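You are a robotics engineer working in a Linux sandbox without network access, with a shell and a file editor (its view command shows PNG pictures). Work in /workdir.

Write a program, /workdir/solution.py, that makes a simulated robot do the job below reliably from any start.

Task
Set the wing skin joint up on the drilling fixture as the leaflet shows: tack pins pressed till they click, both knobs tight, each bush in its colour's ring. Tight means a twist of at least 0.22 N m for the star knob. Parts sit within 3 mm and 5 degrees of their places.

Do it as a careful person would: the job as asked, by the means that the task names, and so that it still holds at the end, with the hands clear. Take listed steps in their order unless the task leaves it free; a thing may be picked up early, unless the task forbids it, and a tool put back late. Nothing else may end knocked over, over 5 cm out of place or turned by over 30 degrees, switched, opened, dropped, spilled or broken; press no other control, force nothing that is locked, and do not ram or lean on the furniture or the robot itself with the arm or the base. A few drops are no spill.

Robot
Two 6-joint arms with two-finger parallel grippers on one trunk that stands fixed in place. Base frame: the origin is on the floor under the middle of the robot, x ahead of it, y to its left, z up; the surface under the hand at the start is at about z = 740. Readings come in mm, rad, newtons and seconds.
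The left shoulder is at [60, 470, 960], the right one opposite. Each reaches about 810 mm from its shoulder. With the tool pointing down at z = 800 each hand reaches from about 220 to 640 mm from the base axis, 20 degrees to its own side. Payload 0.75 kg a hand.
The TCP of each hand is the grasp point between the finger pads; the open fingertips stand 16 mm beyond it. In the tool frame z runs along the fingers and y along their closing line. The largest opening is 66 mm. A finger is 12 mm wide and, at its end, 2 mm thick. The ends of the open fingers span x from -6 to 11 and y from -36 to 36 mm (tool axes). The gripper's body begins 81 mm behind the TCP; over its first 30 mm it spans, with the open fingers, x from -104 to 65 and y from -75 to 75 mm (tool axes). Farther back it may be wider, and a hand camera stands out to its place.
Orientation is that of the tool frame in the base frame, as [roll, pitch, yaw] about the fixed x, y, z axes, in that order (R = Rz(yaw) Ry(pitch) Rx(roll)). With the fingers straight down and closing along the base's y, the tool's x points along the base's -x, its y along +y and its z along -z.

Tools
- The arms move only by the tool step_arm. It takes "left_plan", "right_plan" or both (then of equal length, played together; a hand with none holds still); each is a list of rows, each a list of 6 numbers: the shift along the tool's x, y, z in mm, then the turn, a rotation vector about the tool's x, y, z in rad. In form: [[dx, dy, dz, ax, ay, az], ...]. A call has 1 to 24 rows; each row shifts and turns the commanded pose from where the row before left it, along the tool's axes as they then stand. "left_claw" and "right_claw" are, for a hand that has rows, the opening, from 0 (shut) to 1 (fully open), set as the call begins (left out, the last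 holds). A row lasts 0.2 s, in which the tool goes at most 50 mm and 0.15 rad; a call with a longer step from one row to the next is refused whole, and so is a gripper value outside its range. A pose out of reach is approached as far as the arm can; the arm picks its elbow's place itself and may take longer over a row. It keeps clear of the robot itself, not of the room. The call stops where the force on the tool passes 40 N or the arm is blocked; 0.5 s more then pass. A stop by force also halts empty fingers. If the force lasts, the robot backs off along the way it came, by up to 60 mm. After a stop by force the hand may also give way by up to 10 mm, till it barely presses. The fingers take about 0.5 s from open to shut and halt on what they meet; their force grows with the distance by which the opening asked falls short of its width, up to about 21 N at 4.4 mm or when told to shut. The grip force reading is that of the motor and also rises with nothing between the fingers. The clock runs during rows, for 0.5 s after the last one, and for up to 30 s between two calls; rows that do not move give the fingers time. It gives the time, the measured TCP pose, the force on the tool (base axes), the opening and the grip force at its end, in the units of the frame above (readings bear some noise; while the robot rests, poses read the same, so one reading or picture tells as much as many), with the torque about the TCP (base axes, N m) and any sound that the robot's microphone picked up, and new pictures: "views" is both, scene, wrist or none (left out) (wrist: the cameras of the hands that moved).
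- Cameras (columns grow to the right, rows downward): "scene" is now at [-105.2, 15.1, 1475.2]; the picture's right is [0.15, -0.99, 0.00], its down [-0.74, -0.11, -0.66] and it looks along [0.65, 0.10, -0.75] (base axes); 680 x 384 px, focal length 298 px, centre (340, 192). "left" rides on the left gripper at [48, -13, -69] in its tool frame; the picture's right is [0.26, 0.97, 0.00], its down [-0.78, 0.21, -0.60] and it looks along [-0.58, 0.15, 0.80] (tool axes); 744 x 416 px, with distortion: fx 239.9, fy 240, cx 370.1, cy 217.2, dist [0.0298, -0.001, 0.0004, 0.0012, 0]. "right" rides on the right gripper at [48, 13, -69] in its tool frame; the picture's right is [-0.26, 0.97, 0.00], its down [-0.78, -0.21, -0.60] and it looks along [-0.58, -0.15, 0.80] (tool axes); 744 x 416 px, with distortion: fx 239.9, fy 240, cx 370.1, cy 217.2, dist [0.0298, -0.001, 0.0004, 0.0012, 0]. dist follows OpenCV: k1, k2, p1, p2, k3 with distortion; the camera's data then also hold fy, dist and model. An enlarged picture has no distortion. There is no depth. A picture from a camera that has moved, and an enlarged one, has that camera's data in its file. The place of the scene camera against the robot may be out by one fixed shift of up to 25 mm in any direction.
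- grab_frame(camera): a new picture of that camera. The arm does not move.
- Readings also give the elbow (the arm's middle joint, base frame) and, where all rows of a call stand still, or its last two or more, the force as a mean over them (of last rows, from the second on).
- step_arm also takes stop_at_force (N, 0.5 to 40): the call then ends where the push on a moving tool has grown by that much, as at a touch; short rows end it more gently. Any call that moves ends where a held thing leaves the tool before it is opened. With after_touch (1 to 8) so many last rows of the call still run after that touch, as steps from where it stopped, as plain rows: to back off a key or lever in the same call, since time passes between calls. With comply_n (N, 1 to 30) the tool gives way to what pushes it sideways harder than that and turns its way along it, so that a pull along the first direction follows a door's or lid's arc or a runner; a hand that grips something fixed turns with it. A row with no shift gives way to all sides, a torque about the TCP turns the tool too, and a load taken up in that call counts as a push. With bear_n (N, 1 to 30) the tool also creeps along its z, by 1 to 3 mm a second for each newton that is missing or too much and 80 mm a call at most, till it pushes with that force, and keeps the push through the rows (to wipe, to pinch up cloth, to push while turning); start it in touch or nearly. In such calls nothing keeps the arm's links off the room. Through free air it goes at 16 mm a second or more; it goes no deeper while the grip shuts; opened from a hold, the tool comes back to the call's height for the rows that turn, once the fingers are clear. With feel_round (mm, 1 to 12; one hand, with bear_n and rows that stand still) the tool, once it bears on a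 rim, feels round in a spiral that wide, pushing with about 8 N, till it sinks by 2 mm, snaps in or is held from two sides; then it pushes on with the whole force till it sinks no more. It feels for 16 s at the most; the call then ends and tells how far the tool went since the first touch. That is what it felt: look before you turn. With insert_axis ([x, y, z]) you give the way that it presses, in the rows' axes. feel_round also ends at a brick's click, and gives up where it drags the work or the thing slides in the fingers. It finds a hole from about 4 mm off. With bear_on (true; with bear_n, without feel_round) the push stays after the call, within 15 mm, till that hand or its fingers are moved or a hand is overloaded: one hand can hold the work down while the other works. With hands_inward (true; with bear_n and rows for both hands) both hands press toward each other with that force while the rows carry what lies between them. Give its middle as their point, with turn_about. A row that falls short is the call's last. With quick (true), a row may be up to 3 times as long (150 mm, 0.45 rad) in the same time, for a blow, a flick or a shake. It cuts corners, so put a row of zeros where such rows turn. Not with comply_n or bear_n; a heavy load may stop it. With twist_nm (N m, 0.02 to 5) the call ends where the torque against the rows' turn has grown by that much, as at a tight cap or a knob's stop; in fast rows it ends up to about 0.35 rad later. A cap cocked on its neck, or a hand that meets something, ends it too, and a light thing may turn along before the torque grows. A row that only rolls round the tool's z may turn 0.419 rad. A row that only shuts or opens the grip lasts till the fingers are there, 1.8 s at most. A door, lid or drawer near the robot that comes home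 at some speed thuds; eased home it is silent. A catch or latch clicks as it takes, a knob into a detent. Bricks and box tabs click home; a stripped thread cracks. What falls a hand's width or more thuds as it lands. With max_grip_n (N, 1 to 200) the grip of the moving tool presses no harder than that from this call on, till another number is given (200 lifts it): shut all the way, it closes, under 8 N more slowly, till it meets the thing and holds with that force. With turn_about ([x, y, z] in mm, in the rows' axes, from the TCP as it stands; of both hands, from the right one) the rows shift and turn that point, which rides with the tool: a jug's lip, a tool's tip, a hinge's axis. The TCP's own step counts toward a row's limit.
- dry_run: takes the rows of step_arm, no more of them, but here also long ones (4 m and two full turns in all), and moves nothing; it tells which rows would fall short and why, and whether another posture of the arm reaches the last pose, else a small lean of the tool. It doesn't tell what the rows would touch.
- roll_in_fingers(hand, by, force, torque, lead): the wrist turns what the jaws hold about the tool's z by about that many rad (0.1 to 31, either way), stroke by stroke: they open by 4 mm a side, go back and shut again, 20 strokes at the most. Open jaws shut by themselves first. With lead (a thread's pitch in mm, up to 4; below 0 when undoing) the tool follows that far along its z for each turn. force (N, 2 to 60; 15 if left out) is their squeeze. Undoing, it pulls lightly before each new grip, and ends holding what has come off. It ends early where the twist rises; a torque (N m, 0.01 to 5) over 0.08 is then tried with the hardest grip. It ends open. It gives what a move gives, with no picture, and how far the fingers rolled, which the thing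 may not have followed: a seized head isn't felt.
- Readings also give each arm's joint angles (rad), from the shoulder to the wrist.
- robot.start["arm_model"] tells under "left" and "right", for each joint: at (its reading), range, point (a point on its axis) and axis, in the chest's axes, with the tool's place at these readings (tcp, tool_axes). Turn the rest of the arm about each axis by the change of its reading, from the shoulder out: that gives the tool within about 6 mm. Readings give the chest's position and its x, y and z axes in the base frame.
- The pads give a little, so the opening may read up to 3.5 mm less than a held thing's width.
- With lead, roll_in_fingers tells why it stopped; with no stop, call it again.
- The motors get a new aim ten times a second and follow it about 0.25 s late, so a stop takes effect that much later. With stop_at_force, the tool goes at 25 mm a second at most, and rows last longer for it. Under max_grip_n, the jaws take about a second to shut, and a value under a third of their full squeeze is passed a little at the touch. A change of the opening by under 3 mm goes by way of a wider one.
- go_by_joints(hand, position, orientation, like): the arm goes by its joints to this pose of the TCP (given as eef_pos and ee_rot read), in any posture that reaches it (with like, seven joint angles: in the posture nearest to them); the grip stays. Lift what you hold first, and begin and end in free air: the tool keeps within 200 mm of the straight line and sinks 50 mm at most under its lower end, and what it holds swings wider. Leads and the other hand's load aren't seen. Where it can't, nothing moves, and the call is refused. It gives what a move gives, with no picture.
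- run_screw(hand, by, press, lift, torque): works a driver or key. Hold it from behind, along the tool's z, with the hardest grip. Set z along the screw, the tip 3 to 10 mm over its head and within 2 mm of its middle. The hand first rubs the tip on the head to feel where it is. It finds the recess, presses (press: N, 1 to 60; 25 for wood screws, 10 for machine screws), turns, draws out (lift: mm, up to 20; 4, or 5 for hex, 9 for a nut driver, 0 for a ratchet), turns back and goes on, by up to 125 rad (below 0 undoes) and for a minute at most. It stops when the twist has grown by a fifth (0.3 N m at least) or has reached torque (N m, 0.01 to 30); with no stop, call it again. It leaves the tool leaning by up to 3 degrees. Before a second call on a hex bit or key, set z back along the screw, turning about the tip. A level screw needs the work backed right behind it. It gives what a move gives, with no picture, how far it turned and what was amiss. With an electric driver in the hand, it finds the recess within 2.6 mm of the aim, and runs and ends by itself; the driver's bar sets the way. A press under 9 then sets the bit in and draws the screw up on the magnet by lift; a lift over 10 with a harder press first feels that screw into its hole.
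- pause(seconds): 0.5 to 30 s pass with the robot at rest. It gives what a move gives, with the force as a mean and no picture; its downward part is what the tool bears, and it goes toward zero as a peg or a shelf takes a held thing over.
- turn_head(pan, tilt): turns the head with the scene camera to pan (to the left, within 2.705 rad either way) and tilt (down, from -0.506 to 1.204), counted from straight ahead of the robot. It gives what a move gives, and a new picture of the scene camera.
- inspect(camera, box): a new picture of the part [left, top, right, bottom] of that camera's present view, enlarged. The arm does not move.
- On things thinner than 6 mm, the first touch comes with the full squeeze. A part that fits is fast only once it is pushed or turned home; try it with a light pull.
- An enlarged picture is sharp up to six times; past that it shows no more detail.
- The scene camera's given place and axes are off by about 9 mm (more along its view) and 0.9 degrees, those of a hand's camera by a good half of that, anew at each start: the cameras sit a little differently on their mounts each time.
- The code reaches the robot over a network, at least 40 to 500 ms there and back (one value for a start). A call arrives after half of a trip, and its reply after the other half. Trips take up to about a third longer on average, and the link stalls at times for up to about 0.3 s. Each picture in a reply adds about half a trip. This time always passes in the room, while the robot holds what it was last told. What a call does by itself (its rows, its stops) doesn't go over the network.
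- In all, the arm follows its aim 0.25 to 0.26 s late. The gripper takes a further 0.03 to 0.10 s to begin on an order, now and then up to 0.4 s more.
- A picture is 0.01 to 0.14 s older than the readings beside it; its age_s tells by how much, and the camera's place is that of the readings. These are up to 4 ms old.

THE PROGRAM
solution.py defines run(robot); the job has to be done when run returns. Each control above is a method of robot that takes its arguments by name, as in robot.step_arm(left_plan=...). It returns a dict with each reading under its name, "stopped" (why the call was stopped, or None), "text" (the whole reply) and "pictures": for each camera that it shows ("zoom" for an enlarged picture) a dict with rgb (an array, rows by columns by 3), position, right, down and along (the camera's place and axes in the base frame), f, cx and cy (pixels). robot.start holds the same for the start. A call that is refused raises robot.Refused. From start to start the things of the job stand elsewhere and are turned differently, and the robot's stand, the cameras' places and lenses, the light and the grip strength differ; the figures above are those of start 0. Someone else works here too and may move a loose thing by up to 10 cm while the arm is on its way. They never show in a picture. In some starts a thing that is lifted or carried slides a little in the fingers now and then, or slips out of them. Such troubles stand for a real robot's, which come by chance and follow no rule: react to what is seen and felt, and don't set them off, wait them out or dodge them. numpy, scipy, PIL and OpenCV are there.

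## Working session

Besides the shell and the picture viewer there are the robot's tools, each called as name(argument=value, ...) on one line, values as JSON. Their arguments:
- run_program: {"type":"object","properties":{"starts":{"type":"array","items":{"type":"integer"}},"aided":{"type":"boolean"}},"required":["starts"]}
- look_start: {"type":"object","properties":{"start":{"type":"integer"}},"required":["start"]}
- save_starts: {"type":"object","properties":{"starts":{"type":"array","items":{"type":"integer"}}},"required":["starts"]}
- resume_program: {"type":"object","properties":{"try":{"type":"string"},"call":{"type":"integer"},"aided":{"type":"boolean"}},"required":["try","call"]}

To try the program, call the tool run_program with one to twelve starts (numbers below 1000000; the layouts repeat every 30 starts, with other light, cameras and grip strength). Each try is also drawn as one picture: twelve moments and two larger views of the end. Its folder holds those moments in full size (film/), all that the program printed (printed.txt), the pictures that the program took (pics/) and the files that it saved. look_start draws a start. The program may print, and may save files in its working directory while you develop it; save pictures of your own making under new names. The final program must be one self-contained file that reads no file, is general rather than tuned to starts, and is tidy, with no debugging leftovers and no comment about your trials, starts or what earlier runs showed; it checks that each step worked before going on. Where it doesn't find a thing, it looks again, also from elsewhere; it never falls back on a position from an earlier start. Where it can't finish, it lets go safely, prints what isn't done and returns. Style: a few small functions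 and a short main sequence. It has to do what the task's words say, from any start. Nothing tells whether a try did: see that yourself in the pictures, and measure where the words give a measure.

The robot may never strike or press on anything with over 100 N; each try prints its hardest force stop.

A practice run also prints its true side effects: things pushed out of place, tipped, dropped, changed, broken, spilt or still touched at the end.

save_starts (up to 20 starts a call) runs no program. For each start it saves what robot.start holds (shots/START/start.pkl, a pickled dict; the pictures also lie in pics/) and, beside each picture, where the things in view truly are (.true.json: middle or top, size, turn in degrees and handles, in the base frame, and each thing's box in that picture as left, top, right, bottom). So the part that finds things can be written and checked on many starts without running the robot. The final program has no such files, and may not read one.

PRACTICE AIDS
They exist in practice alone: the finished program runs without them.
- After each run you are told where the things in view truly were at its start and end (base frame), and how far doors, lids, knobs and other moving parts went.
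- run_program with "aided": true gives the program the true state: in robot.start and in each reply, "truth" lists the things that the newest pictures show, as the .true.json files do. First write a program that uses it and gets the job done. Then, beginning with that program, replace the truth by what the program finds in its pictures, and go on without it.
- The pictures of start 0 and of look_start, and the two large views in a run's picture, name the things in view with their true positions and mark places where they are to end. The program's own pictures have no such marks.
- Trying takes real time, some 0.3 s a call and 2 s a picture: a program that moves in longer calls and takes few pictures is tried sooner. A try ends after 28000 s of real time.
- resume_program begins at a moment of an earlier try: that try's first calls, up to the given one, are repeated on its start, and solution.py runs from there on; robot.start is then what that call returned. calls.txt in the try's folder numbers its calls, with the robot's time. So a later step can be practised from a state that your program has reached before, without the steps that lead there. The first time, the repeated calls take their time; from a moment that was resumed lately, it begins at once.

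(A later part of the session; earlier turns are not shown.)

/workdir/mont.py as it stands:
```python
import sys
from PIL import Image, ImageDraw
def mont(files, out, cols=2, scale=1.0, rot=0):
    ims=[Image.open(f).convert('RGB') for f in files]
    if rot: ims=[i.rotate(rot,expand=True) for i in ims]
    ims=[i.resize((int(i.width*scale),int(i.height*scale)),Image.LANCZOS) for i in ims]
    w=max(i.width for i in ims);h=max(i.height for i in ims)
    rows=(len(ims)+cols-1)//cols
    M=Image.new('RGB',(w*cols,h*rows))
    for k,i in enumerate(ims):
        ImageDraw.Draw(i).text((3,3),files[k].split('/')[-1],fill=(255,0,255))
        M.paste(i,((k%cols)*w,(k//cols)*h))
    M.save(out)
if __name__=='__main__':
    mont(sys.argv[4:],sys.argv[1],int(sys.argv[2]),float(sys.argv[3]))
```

run_program(starts=[1,2,3,4,5,6,7,8,9,10], aided=true)

```text
start 1: the program ran to its end; ended at 8 s after 6 calls; force stops 0; side effects: none; picture: runs/004_start1/film.png
truly, at the start (base frame, mm): backing board middle [328.0, 390.0, 748.0], turned -86.0 degrees; skin panel middle [564.0, 279.0, 752.0], turned 4.0 degrees; skin panel middle [508.0, 394.0, 752.0], turned -2.0 degrees; primed splice stringer middle [337.0, 45.0, 752.0], turned -79.0 degrees; drill jig bar middle [453.0, -220.0, 746.0], turned -1.0 degrees; blue slip bush middle [635.0, -478.0, 761.0], turned 38.0 degrees; blue slip bush middle [448.0, -430.0, 761.0], turned 12.0 degrees; yellow slip bush middle [659.0, -132.0, 761.0], turned 162.0 degrees; yellow slip bush middle [693.0, -401.0, 761.0], turned 135.0 degrees; white slip bush middle [340.0, -324.0, 761.0], turned -33.0 degrees; white slip bush middle [565.0, -151.0, 761.0], turned -128.0 degrees; brass spacer middle [298.0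, -372.0, 752.0], turned 50.0 degrees; brass spacer middle [296.0, -459.0, 752.0], turned -121.0 degrees; copper tack pin middle [423.0, -320.0, 784.0], turned -90.0 degrees; copper tack pin middle [423.0, -370.0, 784.0], turned -90.0 degrees; copper tack pin middle [469.0, -320.0, 784.0], turned -90.0 degrees
truly, at the end (base frame, mm): backing board middle [328.0, 390.0, 748.0], turned -86.0 degrees; skin panel middle [564.0, 279.0, 752.0], turned 4.0 degrees; skin panel middle [508.0, 394.0, 752.0], turned -2.0 degrees; primed splice stringer middle [337.0, 45.0, 752.0], turned -79.0 degrees; drill jig bar middle [453.0, -220.0, 746.0], turned -1.0 degrees; blue slip bush middle [635.0, -478.0, 761.0], turned 38.0 degrees; blue slip bush middle [448.0, -430.0, 761.0], turned 12.0 degrees; yellow slip bush middle [659.0, -132.0, 761.0], turned 162.0 degrees; yellow slip bush middle [693.0, -401.0, 761.0], turned 135.0 degrees; white slip bush middle [340.0, -324.0, 761.0], turned -33.0 degrees; white slip bush middle [565.0, -151.0, 761.0], turned -128.0 degrees; brass spacer middle [298.0, -372.0, 752.0], turned 50.0 degrees; brass spacer middle [296.0, -459.0, 752.0], turned -121.0 degrees; copper tack pin middle [423.0, -320.0, 784.0], turned -90.0 degrees; copper tack pin middle [423.0, -370.0, 784.0], turned -90.0 degrees; copper tack pin middle [469.0, -320.0, 784.0], turned -90.0 degrees
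/workdir/runs/004_start1 True 2 1797870500.881983
1797870507.2971408

start 2: the program ran to its end; ended at 10 s after 6 calls; force stops 0; side effects: none; picture: runs/004_start2/film.png
truly, at the start (base frame, mm): backing board middle [270.0, 431.0, 748.0], turned 88.0 degrees; skin panel middle [436.0, 269.0, 752.0], turned -5.0 degrees; skin panel middle [452.0, 398.0, 752.0], turned 0.0 degrees; primed splice stringer middle [291.0, -38.0, 752.0], turned -75.0 degrees; drill jig bar middle [414.0, -270.0, 746.0], turned 0.0 degrees; blue slip bush middle [582.0, -101.0, 761.0], turned 170.0 degrees; blue slip bush middle [514.0, -202.0, 761.0], turned -116.0 degrees; yellow slip bush middle [469.0, -326.0, 761.0], turned -2.0 degrees; yellow slip bush middle [603.0, -146.0, 761.0], turned -139.0 degrees; white slip bush middle [626.0, -472.0, 761.0], turned 47.0 degrees; white slip bush middle [704.0, -329.0, 761.0], turned -83.0 degrees; brass spacer middle [360.0, -614.0, 752.0], turned 103.0 degrees; brass spacer middle [306.0, -387.0, 752.0], turned 107.0 degrees; copper tack pin middle [373.0, -370.0, 784.0], turned -90.0 degrees; copper tack pin middle [373.0, -420.0, 784.0], turned -90.0 degrees; copper tack pin middle [419.0, -370.0, 784.0], turned -90.0 degrees
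truly, at the end (base frame, mm): backing board middle [270.0, 431.0, 748.0], turned 88.0 degrees; skin panel middle [436.0, 269.0, 752.0], turned -5.0 degrees; skin panel middle [452.0, 398.0, 752.0], turned 0.0 degrees; primed splice stringer middle [291.0, -38.0, 752.0], turned -75.0 degrees; drill jig bar middle [414.0, -270.0, 746.0], turned 0.0 degrees; blue slip bush middle [582.0, -101.0, 761.0], turned 170.0 degrees; blue slip bush middle [514.0, -202.0, 761.0], turned -116.0 degrees; yellow slip bush middle [469.0, -326.0, 761.0], turned -2.0 degrees; yellow slip bush middle [603.0, -146.0, 761.0], turned -139.0 degrees; white slip bush middle [626.0, -472.0, 761.0], turned 47.0 degrees; white slip bush middle [704.0, -329.0, 761.0], turned -83.0 degrees; brass spacer middle [360.0, -614.0, 752.0], turned 103.0 degrees; brass spacer middle [306.0, -387.0, 752.0], turned 107.0 degrees; copper tack pin middle [373.0, -370.0, 784.0], turned -90.0 degrees; copper tack pin middle [373.0, -420.0, 784.0], turned -90.0 degrees; copper tack pin middle [419.0, -370.0, 784.0], turned -90.0 degrees
/workdir/runs/004_start2 True 2 1797870484.1082473
1797870491.028659

start 3: the program ran to its end; ended at 9 s after 6 calls; force stops 0; side effects: none; picture: runs/004_start3/film.png
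truly, at the start (base frame, mm): backing board middle [316.0, 325.0, 748.0], turned -87.0 degrees; skin panel middle [525.0, 303.0, 752.0], turned 154.0 degrees; skin panel middle [595.0, 546.0, 752.0], turned 1.0 degrees; primed splice stringer middle [312.0, 43.0, 752.0], turned -85.0 degrees; drill jig bar middle [466.0, -216.0, 746.0], turned 0.0 degrees; blue slip bush middle [575.0, -476.0, 761.0], turned -38.0 degrees; blue slip bush middle [369.0, -277.0, 761.0], turned -102.0 degrees; yellow slip bush middle [685.0, -168.0, 761.0], turned -92.0 degrees; yellow slip bush middle [708.0, -374.0, 761.0], turned 111.0 degrees; white slip bush middle [284.0, -359.0, 761.0], turned 116.0 degrees; white slip bush middle [590.0, -156.0, 761.0], turned 28.0 degrees; brass spacer middle [403.0, -69.0, 752.0], turned -118.0 degrees; brass spacer middle [282.0, -277.0, 752.0], turned 67.0 degrees; copper tack pin middle [423.0, -320.0, 784.0], turned -90.0 degrees; copper tack pin middle [423.0, -370.0, 784.0], turned -90.0 degrees; copper tack pin middle [469.0, -320.0, 784.0], turned -90.0 degrees
truly, at the end (base frame, mm): backing board middle [316.0, 325.0, 748.0], turned -87.0 degrees; skin panel middle [525.0, 303.0, 752.0], turned 154.0 degrees; skin panel middle [595.0, 546.0, 752.0], turned 1.0 degrees; primed splice stringer middle [312.0, 43.0, 752.0], turned -85.0 degrees; drill jig bar middle [466.0, -216.0, 746.0], turned 0.0 degrees; blue slip bush middle [575.0, -476.0, 761.0], turned -38.0 degrees; blue slip bush middle [369.0, -277.0, 761.0], turned -102.0 degrees; yellow slip bush middle [685.0, -168.0, 761.0], turned -92.0 degrees; yellow slip bush middle [708.0, -374.0, 761.0], turned 111.0 degrees; white slip bush middle [284.0, -359.0, 761.0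], turned 116.0 degrees; white slip bush middle [590.0, -156.0, 761.0], turned 28.0 degrees; brass spacer middle [403.0, -69.0, 752.0], turned -118.0 degrees; brass spacer middle [282.0, -277.0, 752.0], turned 67.0 degrees; copper tack pin middle [423.0, -320.0, 784.0], turned -90.0 degrees; copper tack pin middle [423.0, -370.0, 784.0], turned -90.0 degrees; copper tack pin middle [469.0, -320.0, 784.0], turned -90.0 degrees
/workdir/runs/004_start3 True 2 1797870515.4076047
1797870521.818165

start 4: the program ran to its end; ended at 9 s after 6 calls; force stops 0; side effects: none; picture: runs/004_start4/film.png
truly, at the start (base frame, mm): backing board middle [352.0, 341.0, 748.0], turned -96.0 degrees; skin panel middle [581.0, 358.0, 752.0], turned 169.0 degrees; skin panel middle [483.0, 539.0, 752.0], turned -180.0 degrees; primed splice stringer middle [349.0, 30.0, 752.0], turned -102.0 degrees; drill jig bar middle [471.0, -199.0, 746.0], turned 1.0 degrees; blue slip bush middle [340.0, -285.0, 761.0], turned 124.0 degrees; blue slip bush middle [623.0, -25.0, 761.0], turned 1.0 degrees; yellow slip bush middle [297.0, -348.0, 761.0], turned -165.0 degrees; yellow slip bush middle [739.0, -287.0, 761.0], turned -172.0 degrees; white slip bush middle [386.0, -298.0, 761.0], turned 125.0 degrees; white slip bush middle [537.0, -475.0, 761.0], turned -58.0 degrees; brass spacer middle [393.0, -437.0, 752.0], turned -72.0 degrees; brass spacer middle [380.0, -358.0, 752.0], turned 36.0 degrees; copper tack pin middle [449.0, -323.0, 784.0], turned -90.0 degrees; copper tack pin middle [448.0, -373.0, 784.0], turned -90.0 degrees; copper tack pin middle [495.0, -324.0, 784.0], turned -90.0 degrees
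truly, at the end (base frame, mm): backing board middle [352.0, 341.0, 748.0], turned -96.0 degrees; skin panel middle [581.0, 358.0, 752.0], turned 169.0 degrees; skin panel middle [483.0, 539.0, 752.0], turned -180.0 degrees; primed splice stringer middle [349.0, 30.0, 752.0], turned -102.0 degrees; drill jig bar middle [471.0, -199.0, 746.0], turned 1.0 degrees; blue slip bush middle [340.0, -285.0, 761.0], turned 124.0 degrees; blue slip bush middle [623.0, -25.0, 761.0], turned 1.0 degrees; yellow slip bush middle [297.0, -348.0, 761.0], turned -165.0 degrees; yellow slip bush middle [739.0, -287.0, 761.0], turned -172.0 degrees; white slip bush middle [386.0, -298.0, 761.0], turned 125.0 degrees; white slip bush middle [537.0, -475.0, 761.0], turned -58.0 degrees; brass spacer middle [393.0, -437.0, 752.0], turned -72.0 degrees; brass spacer middle [380.0, -358.0, 752.0], turned 36.0 degrees; copper tack pin middle [449.0, -323.0, 784.0], turned -90.0 degrees; copper tack pin middle [448.0, -373.0, 784.0], turned -90.0 degrees; copper tack pin middle [495.0, -324.0, 784.0], turned -90.0 degrees
/workdir/runs/004_start4 True 2 1797870500.8475397
1797870507.273011

start 5: the program ran to its end; ended at 10 s after 6 calls; force stops 0; side effects: none; picture: runs/004_start5/film.png
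truly, at the start (base frame, mm): backing board middle [377.0, 367.0, 748.0], turned -72.0 degrees; skin panel middle [573.0, 306.0, 752.0], turned 3.0 degrees; skin panel middle [587.0, 440.0, 752.0], turned -8.0 degrees; primed splice stringer middle [344.0, 64.0, 752.0], turned -81.0 degrees; drill jig bar middle [450.0, -197.0, 746.0], turned 5.0 degrees; blue slip bush middle [297.0, -421.0, 761.0], turned -35.0 degrees; blue slip bush middle [640.0, -124.0, 761.0], turned -56.0 degrees; yellow slip bush middle [534.0, -277.0, 761.0], turned 156.0 degrees; yellow slip bush middle [631.0, -278.0, 761.0], turned 80.0 degrees; white slip bush middle [675.0, -317.0, 761.0], turned -73.0 degrees; white slip bush middle [757.0, -346.0, 761.0], turned -14.0 degrees; brass spacer middle [429.0, -486.0, 752.0], turned 126.0 degrees; brass spacer middle [609.0, -456.0, 752.0], turned 4.0 degrees; copper tack pin middle [423.0, -320.0, 784.0], turned -90.0 degrees; copper tack pin middle [423.0, -370.0, 784.0], turned -90.0 degrees; copper tack pin middle [469.0, -320.0, 784.0], turned -90.0 degrees
truly, at the end (base frame, mm): backing board middle [377.0, 367.0, 748.0], turned -72.0 degrees; skin panel middle [573.0, 306.0, 752.0], turned 3.0 degrees; skin panel middle [587.0, 440.0, 752.0], turned -8.0 degrees; primed splice stringer middle [344.0, 64.0, 752.0], turned -81.0 degrees; drill jig bar middle [450.0, -197.0, 746.0], turned 5.0 degrees; blue slip bush middle [297.0, -421.0, 761.0], turned -35.0 degrees; blue slip bush middle [640.0, -124.0, 761.0], turned -56.0 degrees; yellow slip bush middle [534.0, -277.0, 761.0], turned 156.0 degrees; yellow slip bush middle [631.0, -278.0, 761.0], turned 80.0 degrees; white slip bush middle [675.0, -317.0, 761.0],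 turned -73.0 degrees; white slip bush middle [757.0, -346.0, 761.0], turned -14.0 degrees; brass spacer middle [429.0, -486.0, 752.0], turned 126.0 degrees; brass spacer middle [609.0, -456.0, 752.0], turned 4.0 degrees; copper tack pin middle [423.0, -320.0, 784.0], turned -90.0 degrees; copper tack pin middle [423.0, -370.0, 784.0], turned -90.0 degrees; copper tack pin middle [469.0, -320.0, 784.0], turned -90.0 degrees
/workdir/runs/004_start5 True 2 1797870499.1970026
1797870506.1161678

start 6: the program ran to its end; ended at 11 s after 6 calls; force stops 0; side effects: none; picture: runs/004_start6/film.png
truly, at the start (base frame, mm): backing board middle [304.0, 280.0, 748.0], turned -91.0 degrees; skin panel middle [493.0, 229.0, 752.0], turned 3.0 degrees; skin panel middle [687.0, 379.0, 752.0], turned -169.0 degrees; primed splice stringer middle [365.0, -33.0, 752.0], turned -92.0 degrees; drill jig bar middle [451.0, -312.0, 746.0], turned -179.0 degrees; blue slip bush middle [572.0, -519.0, 761.0], turned -166.0 degrees; blue slip bush middle [401.0, -402.0, 761.0], turned 104.0 degrees; yellow slip bush middle [339.0, -474.0, 761.0], turned 106.0 degrees; yellow slip bush middle [711.0, -282.0, 761.0], turned -6.0 degrees; white slip bush middle [606.0, -136.0, 761.0], turned 88.0 degrees; white slip bush middle [595.0, -565.0, 761.0], turned 80.0 degrees; brass spacer middle [410.0, -598.0, 752.0], turned 43.0 degrees; brass spacer middle [280.0, -220.0, 752.0], turned 97.0 degrees; copper tack pin middle [477.0, -417.0, 784.0], turned -88.0 degrees; copper tack pin middle [479.0, -467.0, 784.0], turned -88.0 degrees; copper tack pin middle [523.0, -416.0, 784.0], turned -88.0 degrees
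truly, at the end (base frame, mm): backing board middle [304.0, 280.0, 748.0], turned -91.0 degrees; skin panel middle [493.0, 229.0, 752.0], turned 3.0 degrees; skin panel middle [687.0, 379.0, 752.0], turned -169.0 degrees; primed splice stringer middle [365.0, -33.0, 752.0], turned -92.0 degrees; drill jig bar middle [451.0, -312.0, 746.0], turned -179.0 degrees; blue slip bush middle [572.0, -519.0, 761.0], turned -166.0 degrees; blue slip bush middle [401.0, -402.0, 761.0], turned 104.0 degrees; yellow slip bush middle [339.0, -474.0, 761.0], turned 106.0 degrees; yellow slip bush middle [711.0, -282.0, 761.0], turned -6.0 degrees; white slip bush middle [606.0, -136.0, 761.0], turned 88.0 degrees; white slip bush middle [595.0, -565.0, 761.0], turned 80.0 degrees; brass spacer middle [410.0, -598.0, 752.0], turned 43.0 degrees; brass spacer middle [280.0, -220.0, 752.0], turned 97.0 degrees; copper tack pin middle [477.0, -417.0, 784.0], turned -88.0 degrees; copper tack pin middle [479.0, -467.0, 784.0], turned -88.0 degrees; copper tack pin middle [523.0, -416.0, 784.0], turned -88.0 degrees
/workdir/runs/004_start6 True 2 1797870514.6588264
1797870521.830953

start 7: the program ran to its end; ended at 9 s after 6 calls; force stops 0; side effects: none; picture: runs/004_start7/film.png
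truly, at the start (base frame, mm): backing board middle [316.0, 352.0, 748.0], turned -90.0 degrees; skin panel middle [497.0, 288.0, 752.0], turned 1.0 degrees; skin panel middle [532.0, 514.0, 752.0], turned 135.0 degrees; primed splice stringer middle [354.0, 46.0, 752.0], turned 83.0 degrees; drill jig bar middle [467.0, -195.0, 746.0], turned 0.0 degrees; blue slip bush middle [553.0, -259.0, 761.0], turned -170.0 degrees; blue slip bush middle [620.0, -11.0, 761.0], turned -121.0 degrees; yellow slip bush middle [431.0, -509.0, 761.0], turned 172.0 degrees; yellow slip bush middle [653.0, -333.0, 761.0], turned -23.0 degrees; white slip bush middle [674.0, -261.0, 761.0], turned -156.0 degrees; white slip bush middle [617.0, -105.0, 761.0], turned -100.0 degrees; brass spacer middle [303.0, -316.0, 752.0], turned 173.0 degrees; brass spacer middle [679.0, -155.0, 752.0], turned 175.0 degrees; copper tack pin middle [397.0, -326.0, 784.0], turned -88.0 degrees; copper tack pin middle [398.0, -376.0, 784.0], turned -88.0 degrees; copper tack pin middle [443.0, -325.0, 784.0], turned -88.0 degrees
truly, at the end (base frame, mm): backing board middle [316.0, 352.0, 748.0], turned -90.0 degrees; skin panel middle [497.0, 288.0, 752.0], turned 1.0 degrees; skin panel middle [532.0, 514.0, 752.0], turned 135.0 degrees; primed splice stringer middle [354.0, 46.0, 752.0], turned 83.0 degrees; drill jig bar middle [467.0, -195.0, 746.0], turned 0.0 degrees; blue slip bush middle [553.0, -259.0, 761.0], turned -170.0 degrees; blue slip bush middle [620.0, -11.0, 761.0], turned -121.0 degrees; yellow slip bush middle [431.0, -509.0, 761.0], turned 172.0 degrees; yellow slip bush middle [653.0, -333.0, 761.0], turned -23.0 degrees; white slip bush middle [674.0, -261.0,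 761.0], turned -156.0 degrees; white slip bush middle [617.0, -105.0, 761.0], turned -100.0 degrees; brass spacer middle [303.0, -316.0, 752.0], turned 173.0 degrees; brass spacer middle [679.0, -155.0, 752.0], turned 175.0 degrees; copper tack pin middle [397.0, -326.0, 784.0], turned -88.0 degrees; copper tack pin middle [398.0, -376.0, 784.0], turned -88.0 degrees; copper tack pin middle [443.0, -325.0, 784.0], turned -88.0 degrees
/workdir/runs/004_start7 True 2 1797870483.5155227
1797870489.7315671

start 8: the program ran to its end; ended at 9 s after 6 calls; force stops 0; side effects: none; picture: runs/004_start8/film.png
truly, at the start (base frame, mm): backing board middle [267.0, 414.0, 748.0], turned 101.0 degrees; skin panel middle [485.0, 362.0, 752.0], turned 7.0 degrees; skin panel middle [513.0, 581.0, 752.0], turned -114.0 degrees; primed splice stringer middle [288.0, 115.0, 752.0], turned -91.0 degrees; drill jig bar middle [442.0, -140.0, 746.0], turned 2.0 degrees; blue slip bush middle [399.0, -381.0, 761.0], turned 144.0 degrees; blue slip bush middle [710.0, -247.0, 761.0], turned 40.0 degrees; yellow slip bush middle [567.0, 15.0, 761.0], turned 94.0 degrees; yellow slip bush middle [620.0, -304.0, 761.0], turned 77.0 degrees; white slip bush middle [681.0, -140.0, 761.0], turned 110.0 degrees; white slip bush middle [268.0, -430.0, 761.0], turned 2.0 degrees; brass spacer middle [648.0, -366.0, 752.0], turned -155.0 degrees; brass spacer middle [585.0, -216.0, 752.0], turned 158.0 degrees; copper tack pin middle [361.0, -270.0, 784.0], turned -91.0 degrees; copper tack pin middle [360.0, -320.0, 784.0], turned -91.0 degrees; copper tack pin middle [407.0, -271.0, 784.0], turned -91.0 degrees
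truly, at the end (base frame, mm): backing board middle [267.0, 414.0, 748.0], turned 101.0 degrees; skin panel middle [485.0, 362.0, 752.0], turned 7.0 degrees; skin panel middle [513.0, 581.0, 752.0], turned -114.0 degrees; primed splice stringer middle [288.0, 115.0, 752.0], turned -91.0 degrees; drill jig bar middle [442.0, -140.0, 746.0], turned 2.0 degrees; blue slip bush middle [399.0, -381.0, 761.0], turned 144.0 degrees; blue slip bush middle [710.0, -247.0, 761.0], turned 40.0 degrees; yellow slip bush middle [567.0, 15.0, 761.0], turned 94.0 degrees; yellow slip bush middle [620.0, -304.0, 761.0], turned 77.0 degrees; white slip bush middle [681.0, -140.0, 761.0], turned 110.0 degrees; white slip bush middle [268.0, -430.0, 761.0], turned 2.0 degrees; brass spacer middle [648.0, -366.0, 752.0], turned -155.0 degrees; brass spacer middle [585.0, -216.0, 752.0], turned 158.0 degrees; copper tack pin middle [361.0, -270.0, 784.0], turned -91.0 degrees; copper tack pin middle [360.0, -320.0, 784.0], turned -91.0 degrees; copper tack pin middle [407.0, -271.0, 784.0], turned -91.0 degrees
/workdir/runs/004_start8 True 2 1797870499.0381622
1797870505.8216615

start 9: the program ran to its end; ended at 10 s after 6 calls; force stops 0; side effects: none; picture: runs/004_start9/film.png
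truly, at the start (base frame, mm): backing board middle [315.0, 237.0, 748.0], turned 97.0 degrees; skin panel middle [516.0, 194.0, 752.0], turned -2.0 degrees; skin panel middle [621.0, 409.0, 752.0], turned -21.0 degrees; primed splice stringer middle [339.0, -51.0, 752.0], turned -85.0 degrees; drill jig bar middle [495.0, -289.0, 746.0], turned 4.0 degrees; blue slip bush middle [738.0, -339.0, 761.0], turned 155.0 degrees; blue slip bush middle [443.0, -359.0, 761.0], turned 93.0 degrees; yellow slip bush middle [736.0, -295.0, 761.0], turned -50.0 degrees; yellow slip bush middle [599.0, -543.0, 761.0], turned 152.0 degrees; white slip bush middle [644.0, -178.0, 761.0], turned -23.0 degrees; white slip bush middle [287.0, -391.0, 761.0], turned -81.0 degrees; brass spacer middle [362.0, -442.0, 752.0], turned 37.0 degrees; brass spacer middle [382.0, -531.0, 752.0], turned -132.0 degrees; copper tack pin middle [423.0, -420.0, 784.0], turned -90.0 degrees; copper tack pin middle [423.0, -470.0, 784.0], turned -90.0 degrees; copper tack pin middle [469.0, -420.0, 784.0], turned -90.0 degrees
truly, at the end (base frame, mm): backing board middle [315.0, 237.0, 748.0], turned 97.0 degrees; skin panel middle [516.0, 194.0, 752.0], turned -2.0 degrees; skin panel middle [621.0, 409.0, 752.0], turned -21.0 degrees; primed splice stringer middle [339.0, -51.0, 752.0], turned -85.0 degrees; drill jig bar middle [495.0, -289.0, 746.0], turned 4.0 degrees; blue slip bush middle [738.0, -339.0, 761.0], turned 155.0 degrees; blue slip bush middle [443.0, -359.0, 761.0], turned 93.0 degrees; yellow slip bush middle [736.0, -295.0, 761.0], turned -50.0 degrees; yellow slip bush middle [599.0, -543.0, 761.0], turned 152.0 degrees; white slip bush middle [644.0, -178.0, 761.0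], turned -23.0 degrees; white slip bush middle [287.0, -391.0, 761.0], turned -81.0 degrees; brass spacer middle [362.0, -442.0, 752.0], turned 37.0 degrees; brass spacer middle [382.0, -531.0, 752.0], turned -132.0 degrees; copper tack pin middle [423.0, -420.0, 784.0], turned -90.0 degrees; copper tack pin middle [423.0, -470.0, 784.0], turned -90.0 degrees; copper tack pin middle [469.0, -420.0, 784.0], turned -90.0 degrees
/workdir/runs/004_start9 True 2 1797870483.3172777
1797870489.6122189

start 10: the program ran to its end; ended at 9 s after 6 calls; force stops 0; side effects: none; picture: runs/004_start10/film.png
truly, at the start (base frame, mm): backing board middle [323.0, 248.0, 748.0], turned -87.0 degrees; skin panel middle [499.0, 225.0, 752.0], turned 9.0 degrees; skin panel middle [482.0, 443.0, 752.0], turned -76.0 degrees; primed splice stringer middle [324.0, -41.0, 752.0], turned -90.0 degrees; drill jig bar middle [466.0, -266.0, 746.0], turned 0.0 degrees; blue slip bush middle [592.0, 8.0, 761.0], turned 75.0 degrees; blue slip bush middle [398.0, -505.0, 761.0], turned 127.0 degrees; yellow slip bush middle [478.0, -199.0, 761.0], turned -11.0 degrees; yellow slip bush middle [494.0, -501.0, 761.0], turned -77.0 degrees; white slip bush middle [393.0, -95.0, 761.0], turned -18.0 degrees; white slip bush middle [707.0, -279.0, 761.0], turned 51.0 degrees; brass spacer middle [302.0, -370.0, 752.0], turned -55.0 degrees; brass spacer middle [667.0, -151.0, 752.0], turned 91.0 degrees; copper tack pin middle [479.0, -359.0, 784.0], turned -86.0 degrees; copper tack pin middle [482.0, -409.0, 784.0], turned -86.0 degrees; copper tack pin middle [525.0, -356.0, 784.0], turned -86.0 degrees
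truly, at the end (base frame, mm): backing board middle [323.0, 248.0, 748.0], turned -87.0 degrees; skin panel middle [499.0, 225.0, 752.0], turned 9.0 degrees; skin panel middle [482.0, 443.0, 752.0], turned -76.0 degrees; primed splice stringer middle [324.0, -41.0, 752.0], turned -90.0 degrees; drill jig bar middle [466.0, -266.0, 746.0], turned 0.0 degrees; blue slip bush middle [592.0, 8.0, 761.0], turned 75.0 degrees; blue slip bush middle [398.0, -505.0, 761.0], turned 127.0 degrees; yellow slip bush middle [478.0, -199.0, 761.0], turned -11.0 degrees; yellow slip bush middle [494.0, -501.0, 761.0], turned -77.0 degrees; white slip bush middle [393.0, -95.0, 761.0], turned -18.0 degrees; white slip bush middle [707.0, -279.0, 761.0], turned 51.0 degrees; brass spacer middle [302.0, -370.0, 752.0], turned -55.0 degrees; brass spacer middle [667.0, -151.0, 752.0], turned 91.0 degrees; copper tack pin middle [479.0, -359.0, 784.0], turned -86.0 degrees; copper tack pin middle [482.0, -409.0, 784.0], turned -86.0 degrees; copper tack pin middle [525.0, -356.0, 784.0], turned -86.0 degrees
/workdir/runs/004_start10 True 2 1797870484.5332417
1797870490.7586672
```

```bash
cd /workdir; ls runs/004_start1/pics; python3 -c "
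from mont import mont
mont([f'runs/004_start{i}/pics/003_scene.png' for i in (3,6,8,10)],'tmp/a.png',2,1)
import glob
f=[sorted(glob.glob(f'runs/004_start{i}/pics/*zoom.png')) for i in (6,10)]
mont([f[j][k] for k in range(3) for j in range(2)],'tmp/b.png',2,1)
"
```

```text
000_left.json
000_left.png
000_right.json
000_right.png
000_scene.json
000_scene.png
004_scene.json
004_scene.png
005_zoom.json
005_zoom.png
006_zoom.json
006_zoom.png
007_zoom.json
007_zoom.pngTraceback (most recent call last):
  File "<string>", line 3, in <module>
    mont([f'runs/004_start{i}/pics/003_scene.png' for i in (3,6,8,10)],'tmp/a.png',2,1)
    ~~~~^^^^^^^^^^^^^^^^^^^^^^^^^^^^^^^^^^^^^^^^^^^^^^^^^^^^^^^^^^^^^^^^^^^^^^^^^^^^^^^
  File "/workdir/mont.py", line 4, in mont
    ims=[Image.open(f).convert('RGB') for f in files]
         ~~~~~~~~~~^^^
    fp = builtins.open(filename, "rb")
FileNotFoundError: [Errno 2] No such file or directory: 'runs/004_start3/pics/003_scene.png'
```

View /workdir/tmp/a.png

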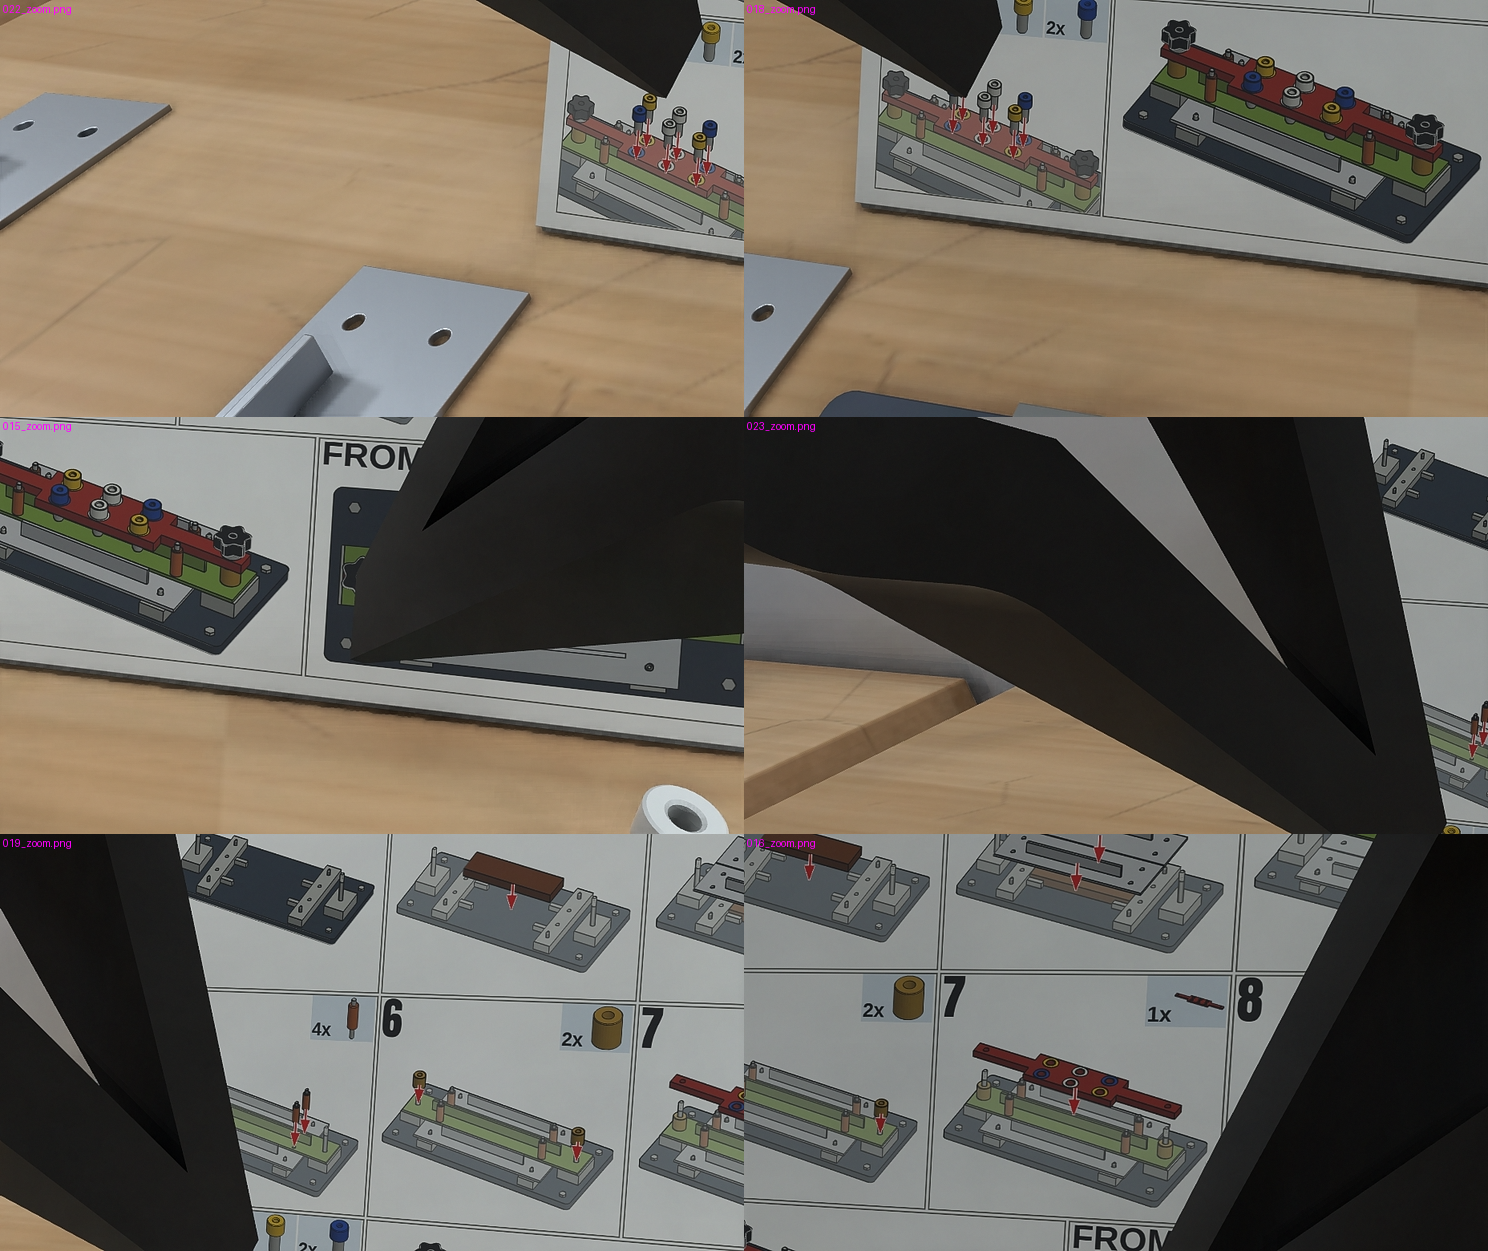

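View /workdir/tmp/b.png

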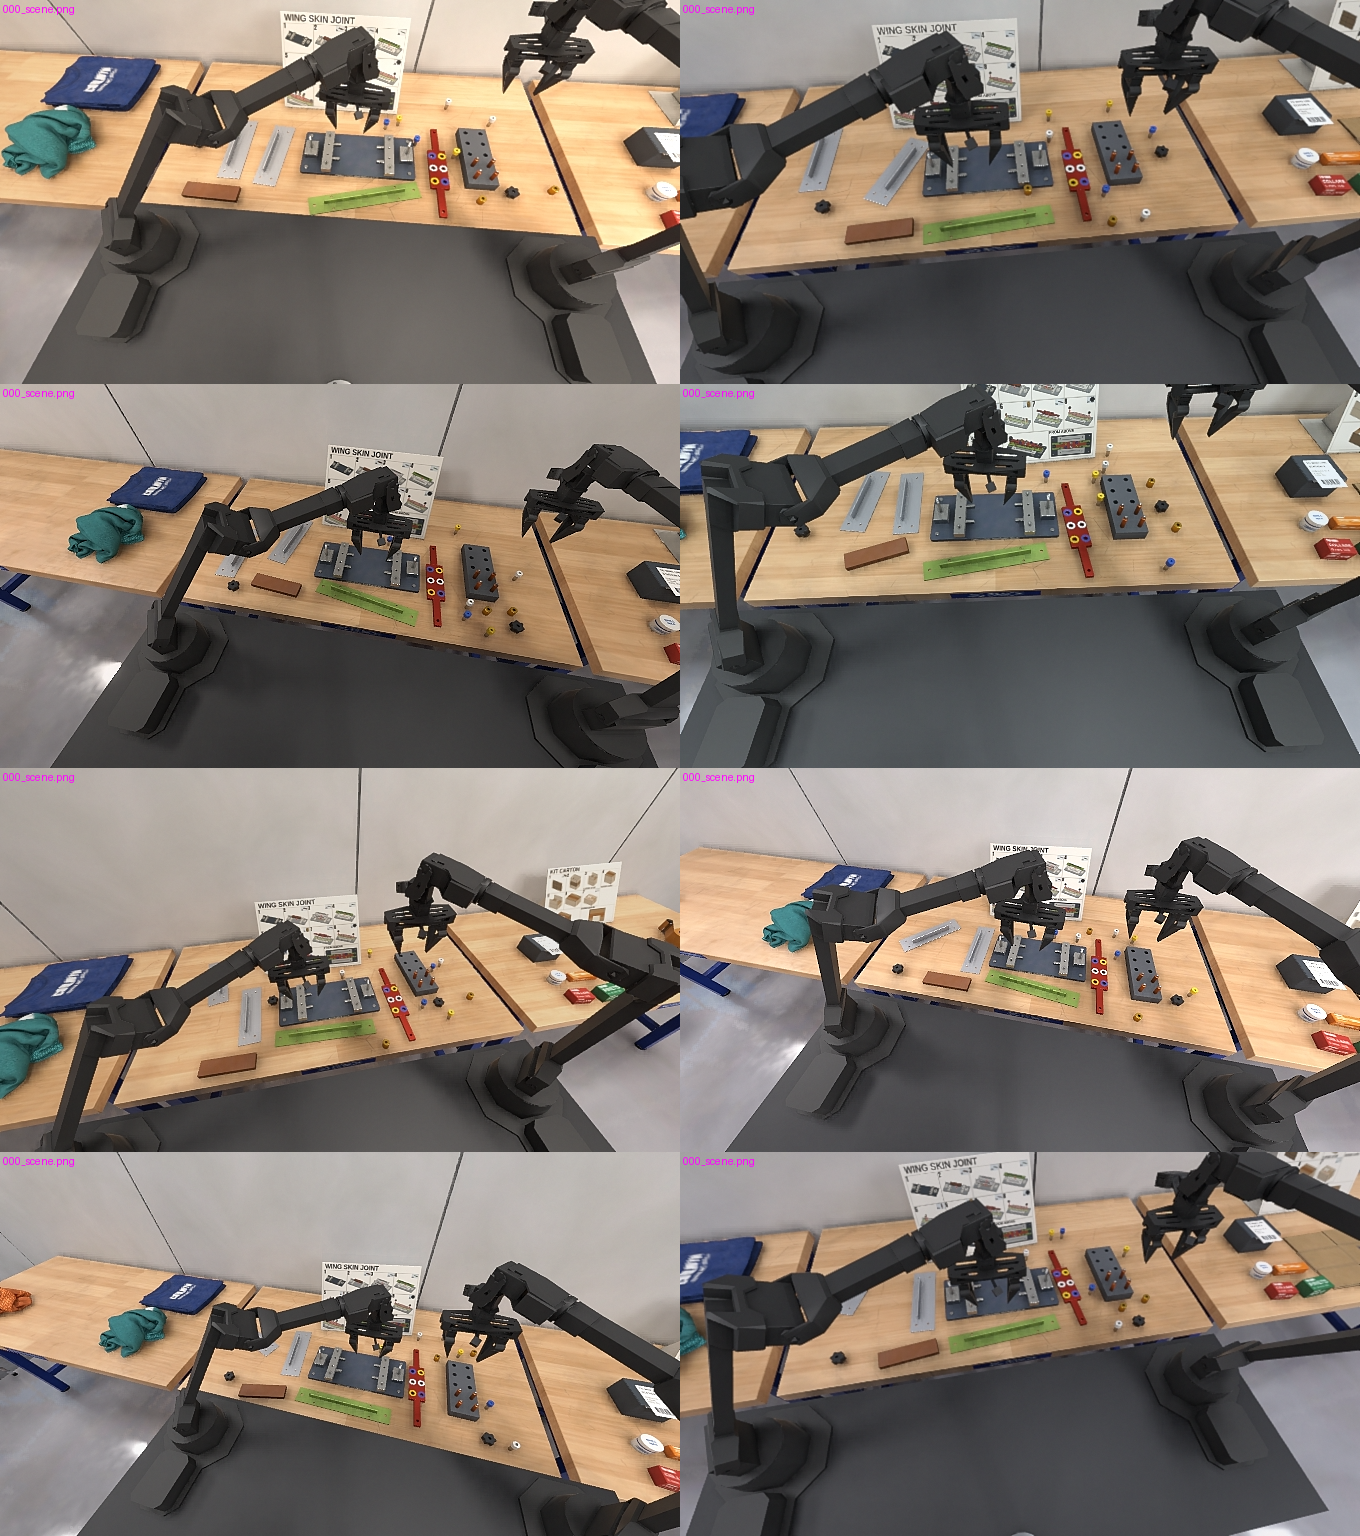

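```bash
cd /workdir; python3 -c "
from mont import mont
import glob
s=[sorted(glob.glob(f'runs/004_start{i}/pics/*scene.png'))[-1] for i in (6,10)]
f=[sorted(glob.glob(f'runs/004_start{i}/pics/*zoom.png')) for i in (6,10)]
mont(s+[f[j][k] for k in range(3) for j in range(2)],'tmp/c.png',2,1)
"
```

```text
(no output)
```

View /workdir/tmp/c.png

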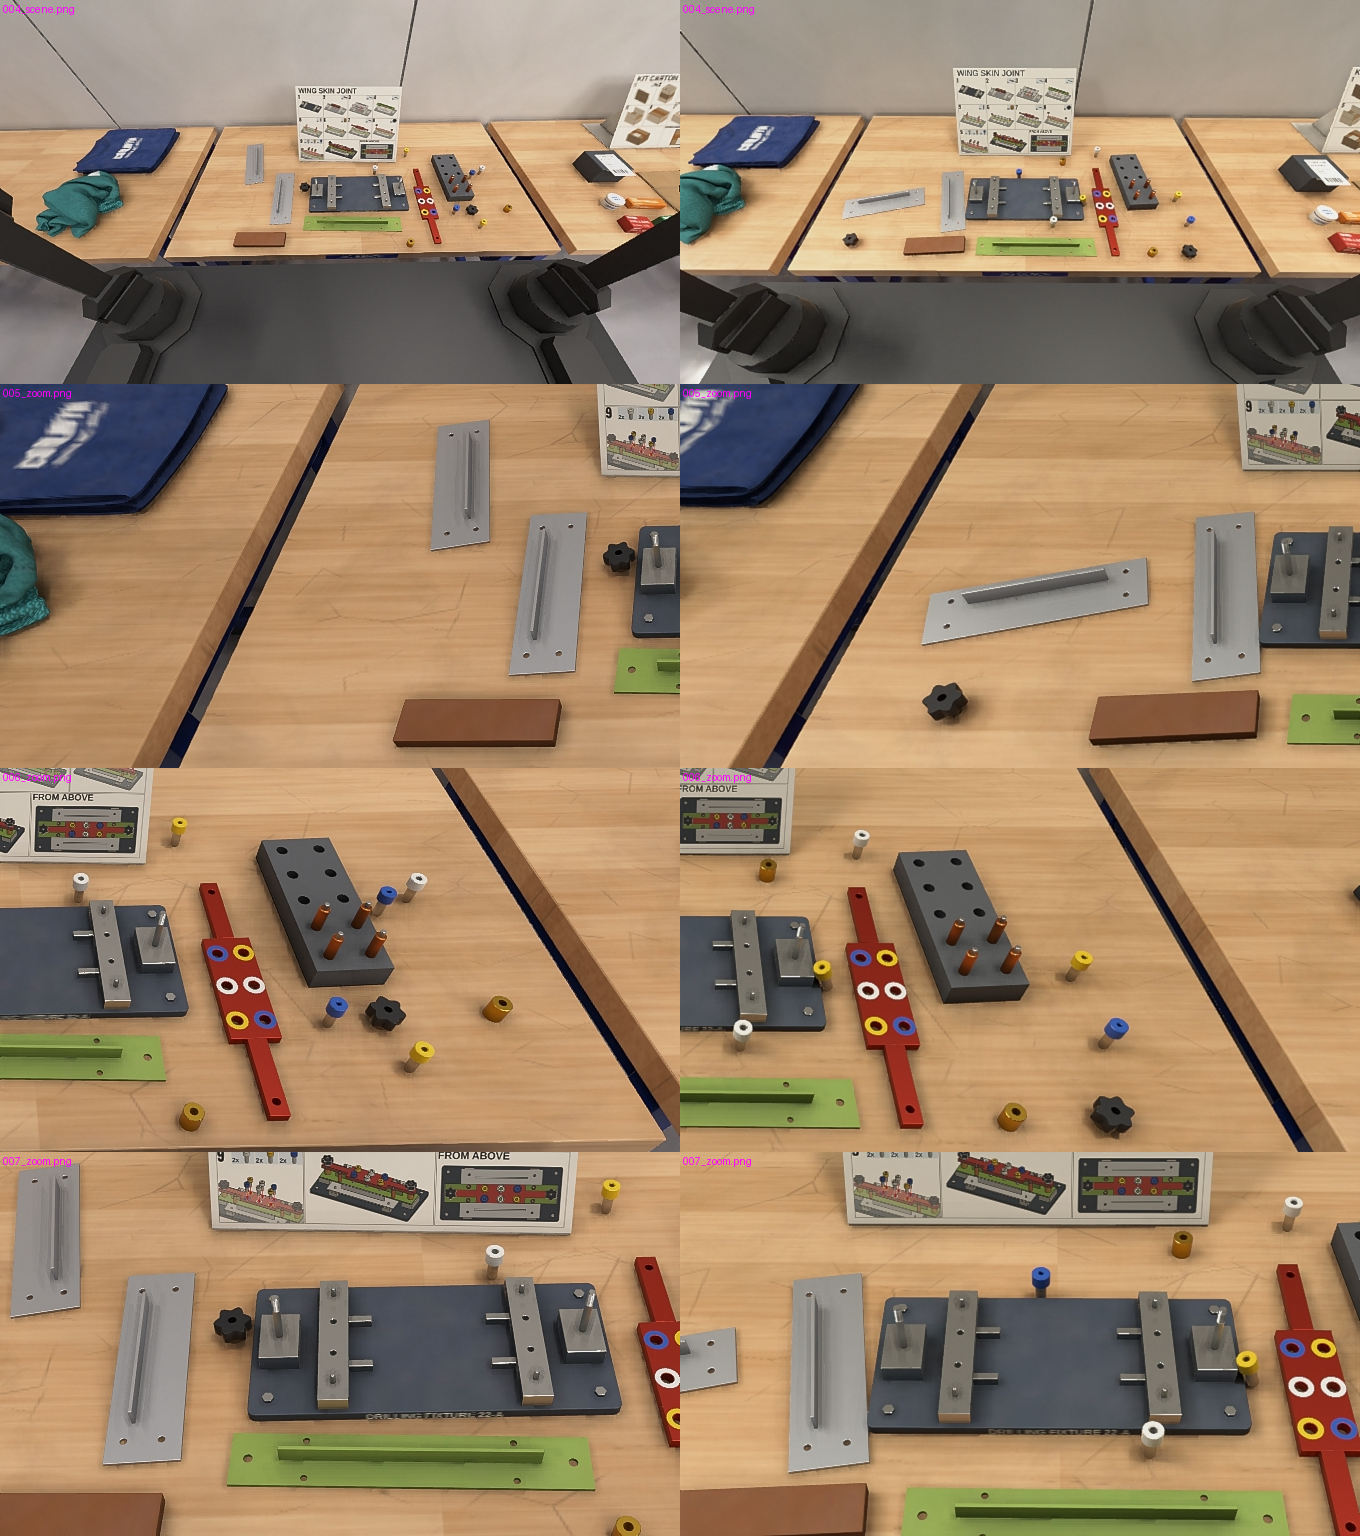

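```bash
cd /workdir; df -h . /tmp; mkdir -p src; cat > src/log.py <<'EOF'
# ---- development logging
import pickle as _pk, time as _tm
class Logged:
    def __init__(self, robot):
        self.r=robot; self.Refused=robot.Refused; self.start=robot.start; self.n=0; self.tag=''
        self.f=open('log.pkl','wb'); self.put('start',{},robot.start)
    def put(self,name,kw,rep):
        d={k:v for k,v in rep.items() if k!='pictures'}
        d['pictures']={c:{k:(v if k!='rgb' else cv2.imencode('.png',v)[1]) for k,v in p.items()} for c,p in rep.get('pictures',{}).items()}
        _pk.dump((name,kw,d,self.tag),self.f); self.f.flush()
    def __getattr__(self,name):
        def call(**kw):
            self.n+=1
            try: rep=getattr(self.r,name)(**kw)
            except self.Refused as e:
                self.put(name,kw,{'refused':str(e)}); raise
            self.put(name,kw,rep); return rep
        return call
EOF
cat > dev.py <<'EOF'
import pickle, cv2, numpy as np
np.set_printoptions(precision=3,suppress=True,linewidth=200)
def load(run, decode=True):
    out=[]
    with open(f'/workdir/runs/{run}/log.pkl','rb') as f:
        while True:
            try: e=pickle.load(f)
            except EOFError: break
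            if decode:
                for p in e[2].get('pictures',{}).values(): p['rgb']=cv2.imdecode(p['rgb'],1)
            out.append(e)
    return out
def save(path,ims,cols=2,scale=1):
    ims=[cv2.resize(i,None,fx=scale,fy=scale,interpolation=cv2.INTER_AREA if scale<1 else cv2.INTER_CUBIC) for i in ims]
    h=max(i.shape[0] for i in ims);w=max(i.shape[1] for i in ims);rows=(len(ims)+cols-1)//cols
    M=np.zeros((h*rows,w*cols,3),np.uint8)
    for k,i in enumerate(ims):
        M[k//cols*h:k//cols*h+i.shape[0],k%cols*w:k%cols*w+i.shape[1]]=i
    cv2.imwrite(path,M[...,::-1])
EOF
cat > src/e0.py <<'EOF'
import numpy as np, cv2
from scipy.spatial.transform import Rotation as Rot
def pose(p=(0,0,0),R=np.eye(3)):
    T=np.eye(4);T[:3,:3]=R;T[:3,3]=p;return T
def rot(v): return Rot.from_rotvec(v).as_matrix()
def hand_rot(az,lean,flip=False):
    R=rot([0,0,az])@rot([0,-lean,0])@np.diag([-1.,1,-1])
    return R@np.diag([-1.,-1,1]) if flip else R
class A:
    def __init__(s,robot,side):
        s.r=robot;s.side=side;s.st=robot.start;s.cmd=s.read()
    def read(s): return pose(s.st[s.side+'_eef_pos'],Rot.from_euler('xyz',s.st[s.side+'_ee_rot']).as_matrix())
    def go(s,T,n=None,hold=0,**kw):
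        rv=Rot.from_matrix(s.cmd[:3,:3].T@T[:3,:3]).as_rotvec(); d=T[:3,3]-s.cmd[:3,3]
        n=n or int(max(np.linalg.norm(d)/30,np.linalg.norm(rv)/.12))+1
        rows=[[float(x) for x in np.r_[(s.cmd[:3,:3]@rot(rv*i/n)).T@d/n,rv/n]] for i in range(n)]+[[0.]*6]*hold
        s.r.tag=(s.side,T.copy())
        for i in range(0,len(rows),24): s.st=s.r.step_arm(**{s.side+'_plan':rows[i:i+24]},**kw)
        s.cmd=T.copy()
        M=s.read()
        print(s.side,s.st['time_s'],T[:3,3].round(1),'err',(M[:3,3]-T[:3,3]).round(1),Rot.from_matrix(M[:3,:3]@T[:3,:3].T).as_rotvec(degrees=True).round(2),s.st[s.side+'_ft_force'],s.st[s.side+'_wrist_torque'],s.st['stopped'] or '', 'REACH' if 'out of reach' in s.st['text'] else '')
        return s.st
EOF
cat > src/e1.py <<'EOF'
def run(robot):
    robot=Logged(robot)
    L,R=A(robot,'left'),A(robot,'right')
    for a,s in ((L,1),(R,-1)):
        a.go(pose([380,470*s,1080],hand_rot(0,0)))
        a.go(pose([150,780*s,1080],hand_rot(1.2*s,0)))
    robot.turn_head(pan=0,tilt=0.88)
    robot.inspect(camera='scene',box=[270,130,410,210])
    rng=np.random.default_rng(0)
    for a,s in ((L,1),(R,-1)):
        a.go(pose([380,470*s,1000],hand_rot(0,0)))
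        for w in (0,.25,.5,.75,1):
            a.go(a.cmd,hold=4,**{a.side+'_claw':w}); robot.grab_frame(camera=a.side)
            if w in (0,1): robot.inspect(camera=a.side,box=[250,120,500,260])
        a.go(pose([400,200*s,900],hand_rot(0,0)))
        for k in range(22):
            while True:
                p=np.array([rng.uniform(380,540),rng.uniform(-140,200)*s,rng.uniform(850,920)])
                az=rng.uniform(-1.6,0.1)*s; lean=rng.uniform(0,.75) if k%3 else 0.
                Rm=hand_rot(az,lean); w=p-200*Rm[:,2]
                if np.linalg.norm(w-[60,470*s,960])<580: break
            a.go(pose(p,Rm),hold=3); robot.grab_frame(camera=a.side)
        T=pose([400,120*s,880],hand_rot(-.7*s,.4)); a.go(T)
        if s==1:
            for k in range(4): a.go(T)
            for d in ([1,0,0],[-1,0,0],[0,0,-1],[0,0,1]):
                for k in range(7):
                    T=T.copy();T[:3,3]+=d; a.go(T)
            for k in range(3): a.go(T,hold=10)
        a.go(pose([380,470*s,1080],hand_rot(0,0)))
        a.go(pose([150,780*s,1080],hand_rot(1.2*s,0)))
EOF
cat src/e0.py src/log.py src/e1.py > solution.py
```

```text
Filesystem      Size  Used Avail Use% Mounted on
/dev/vda        252G  1.5G   80G   2% /
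/dev/vda        252G  1.5G   80G   2% /
```

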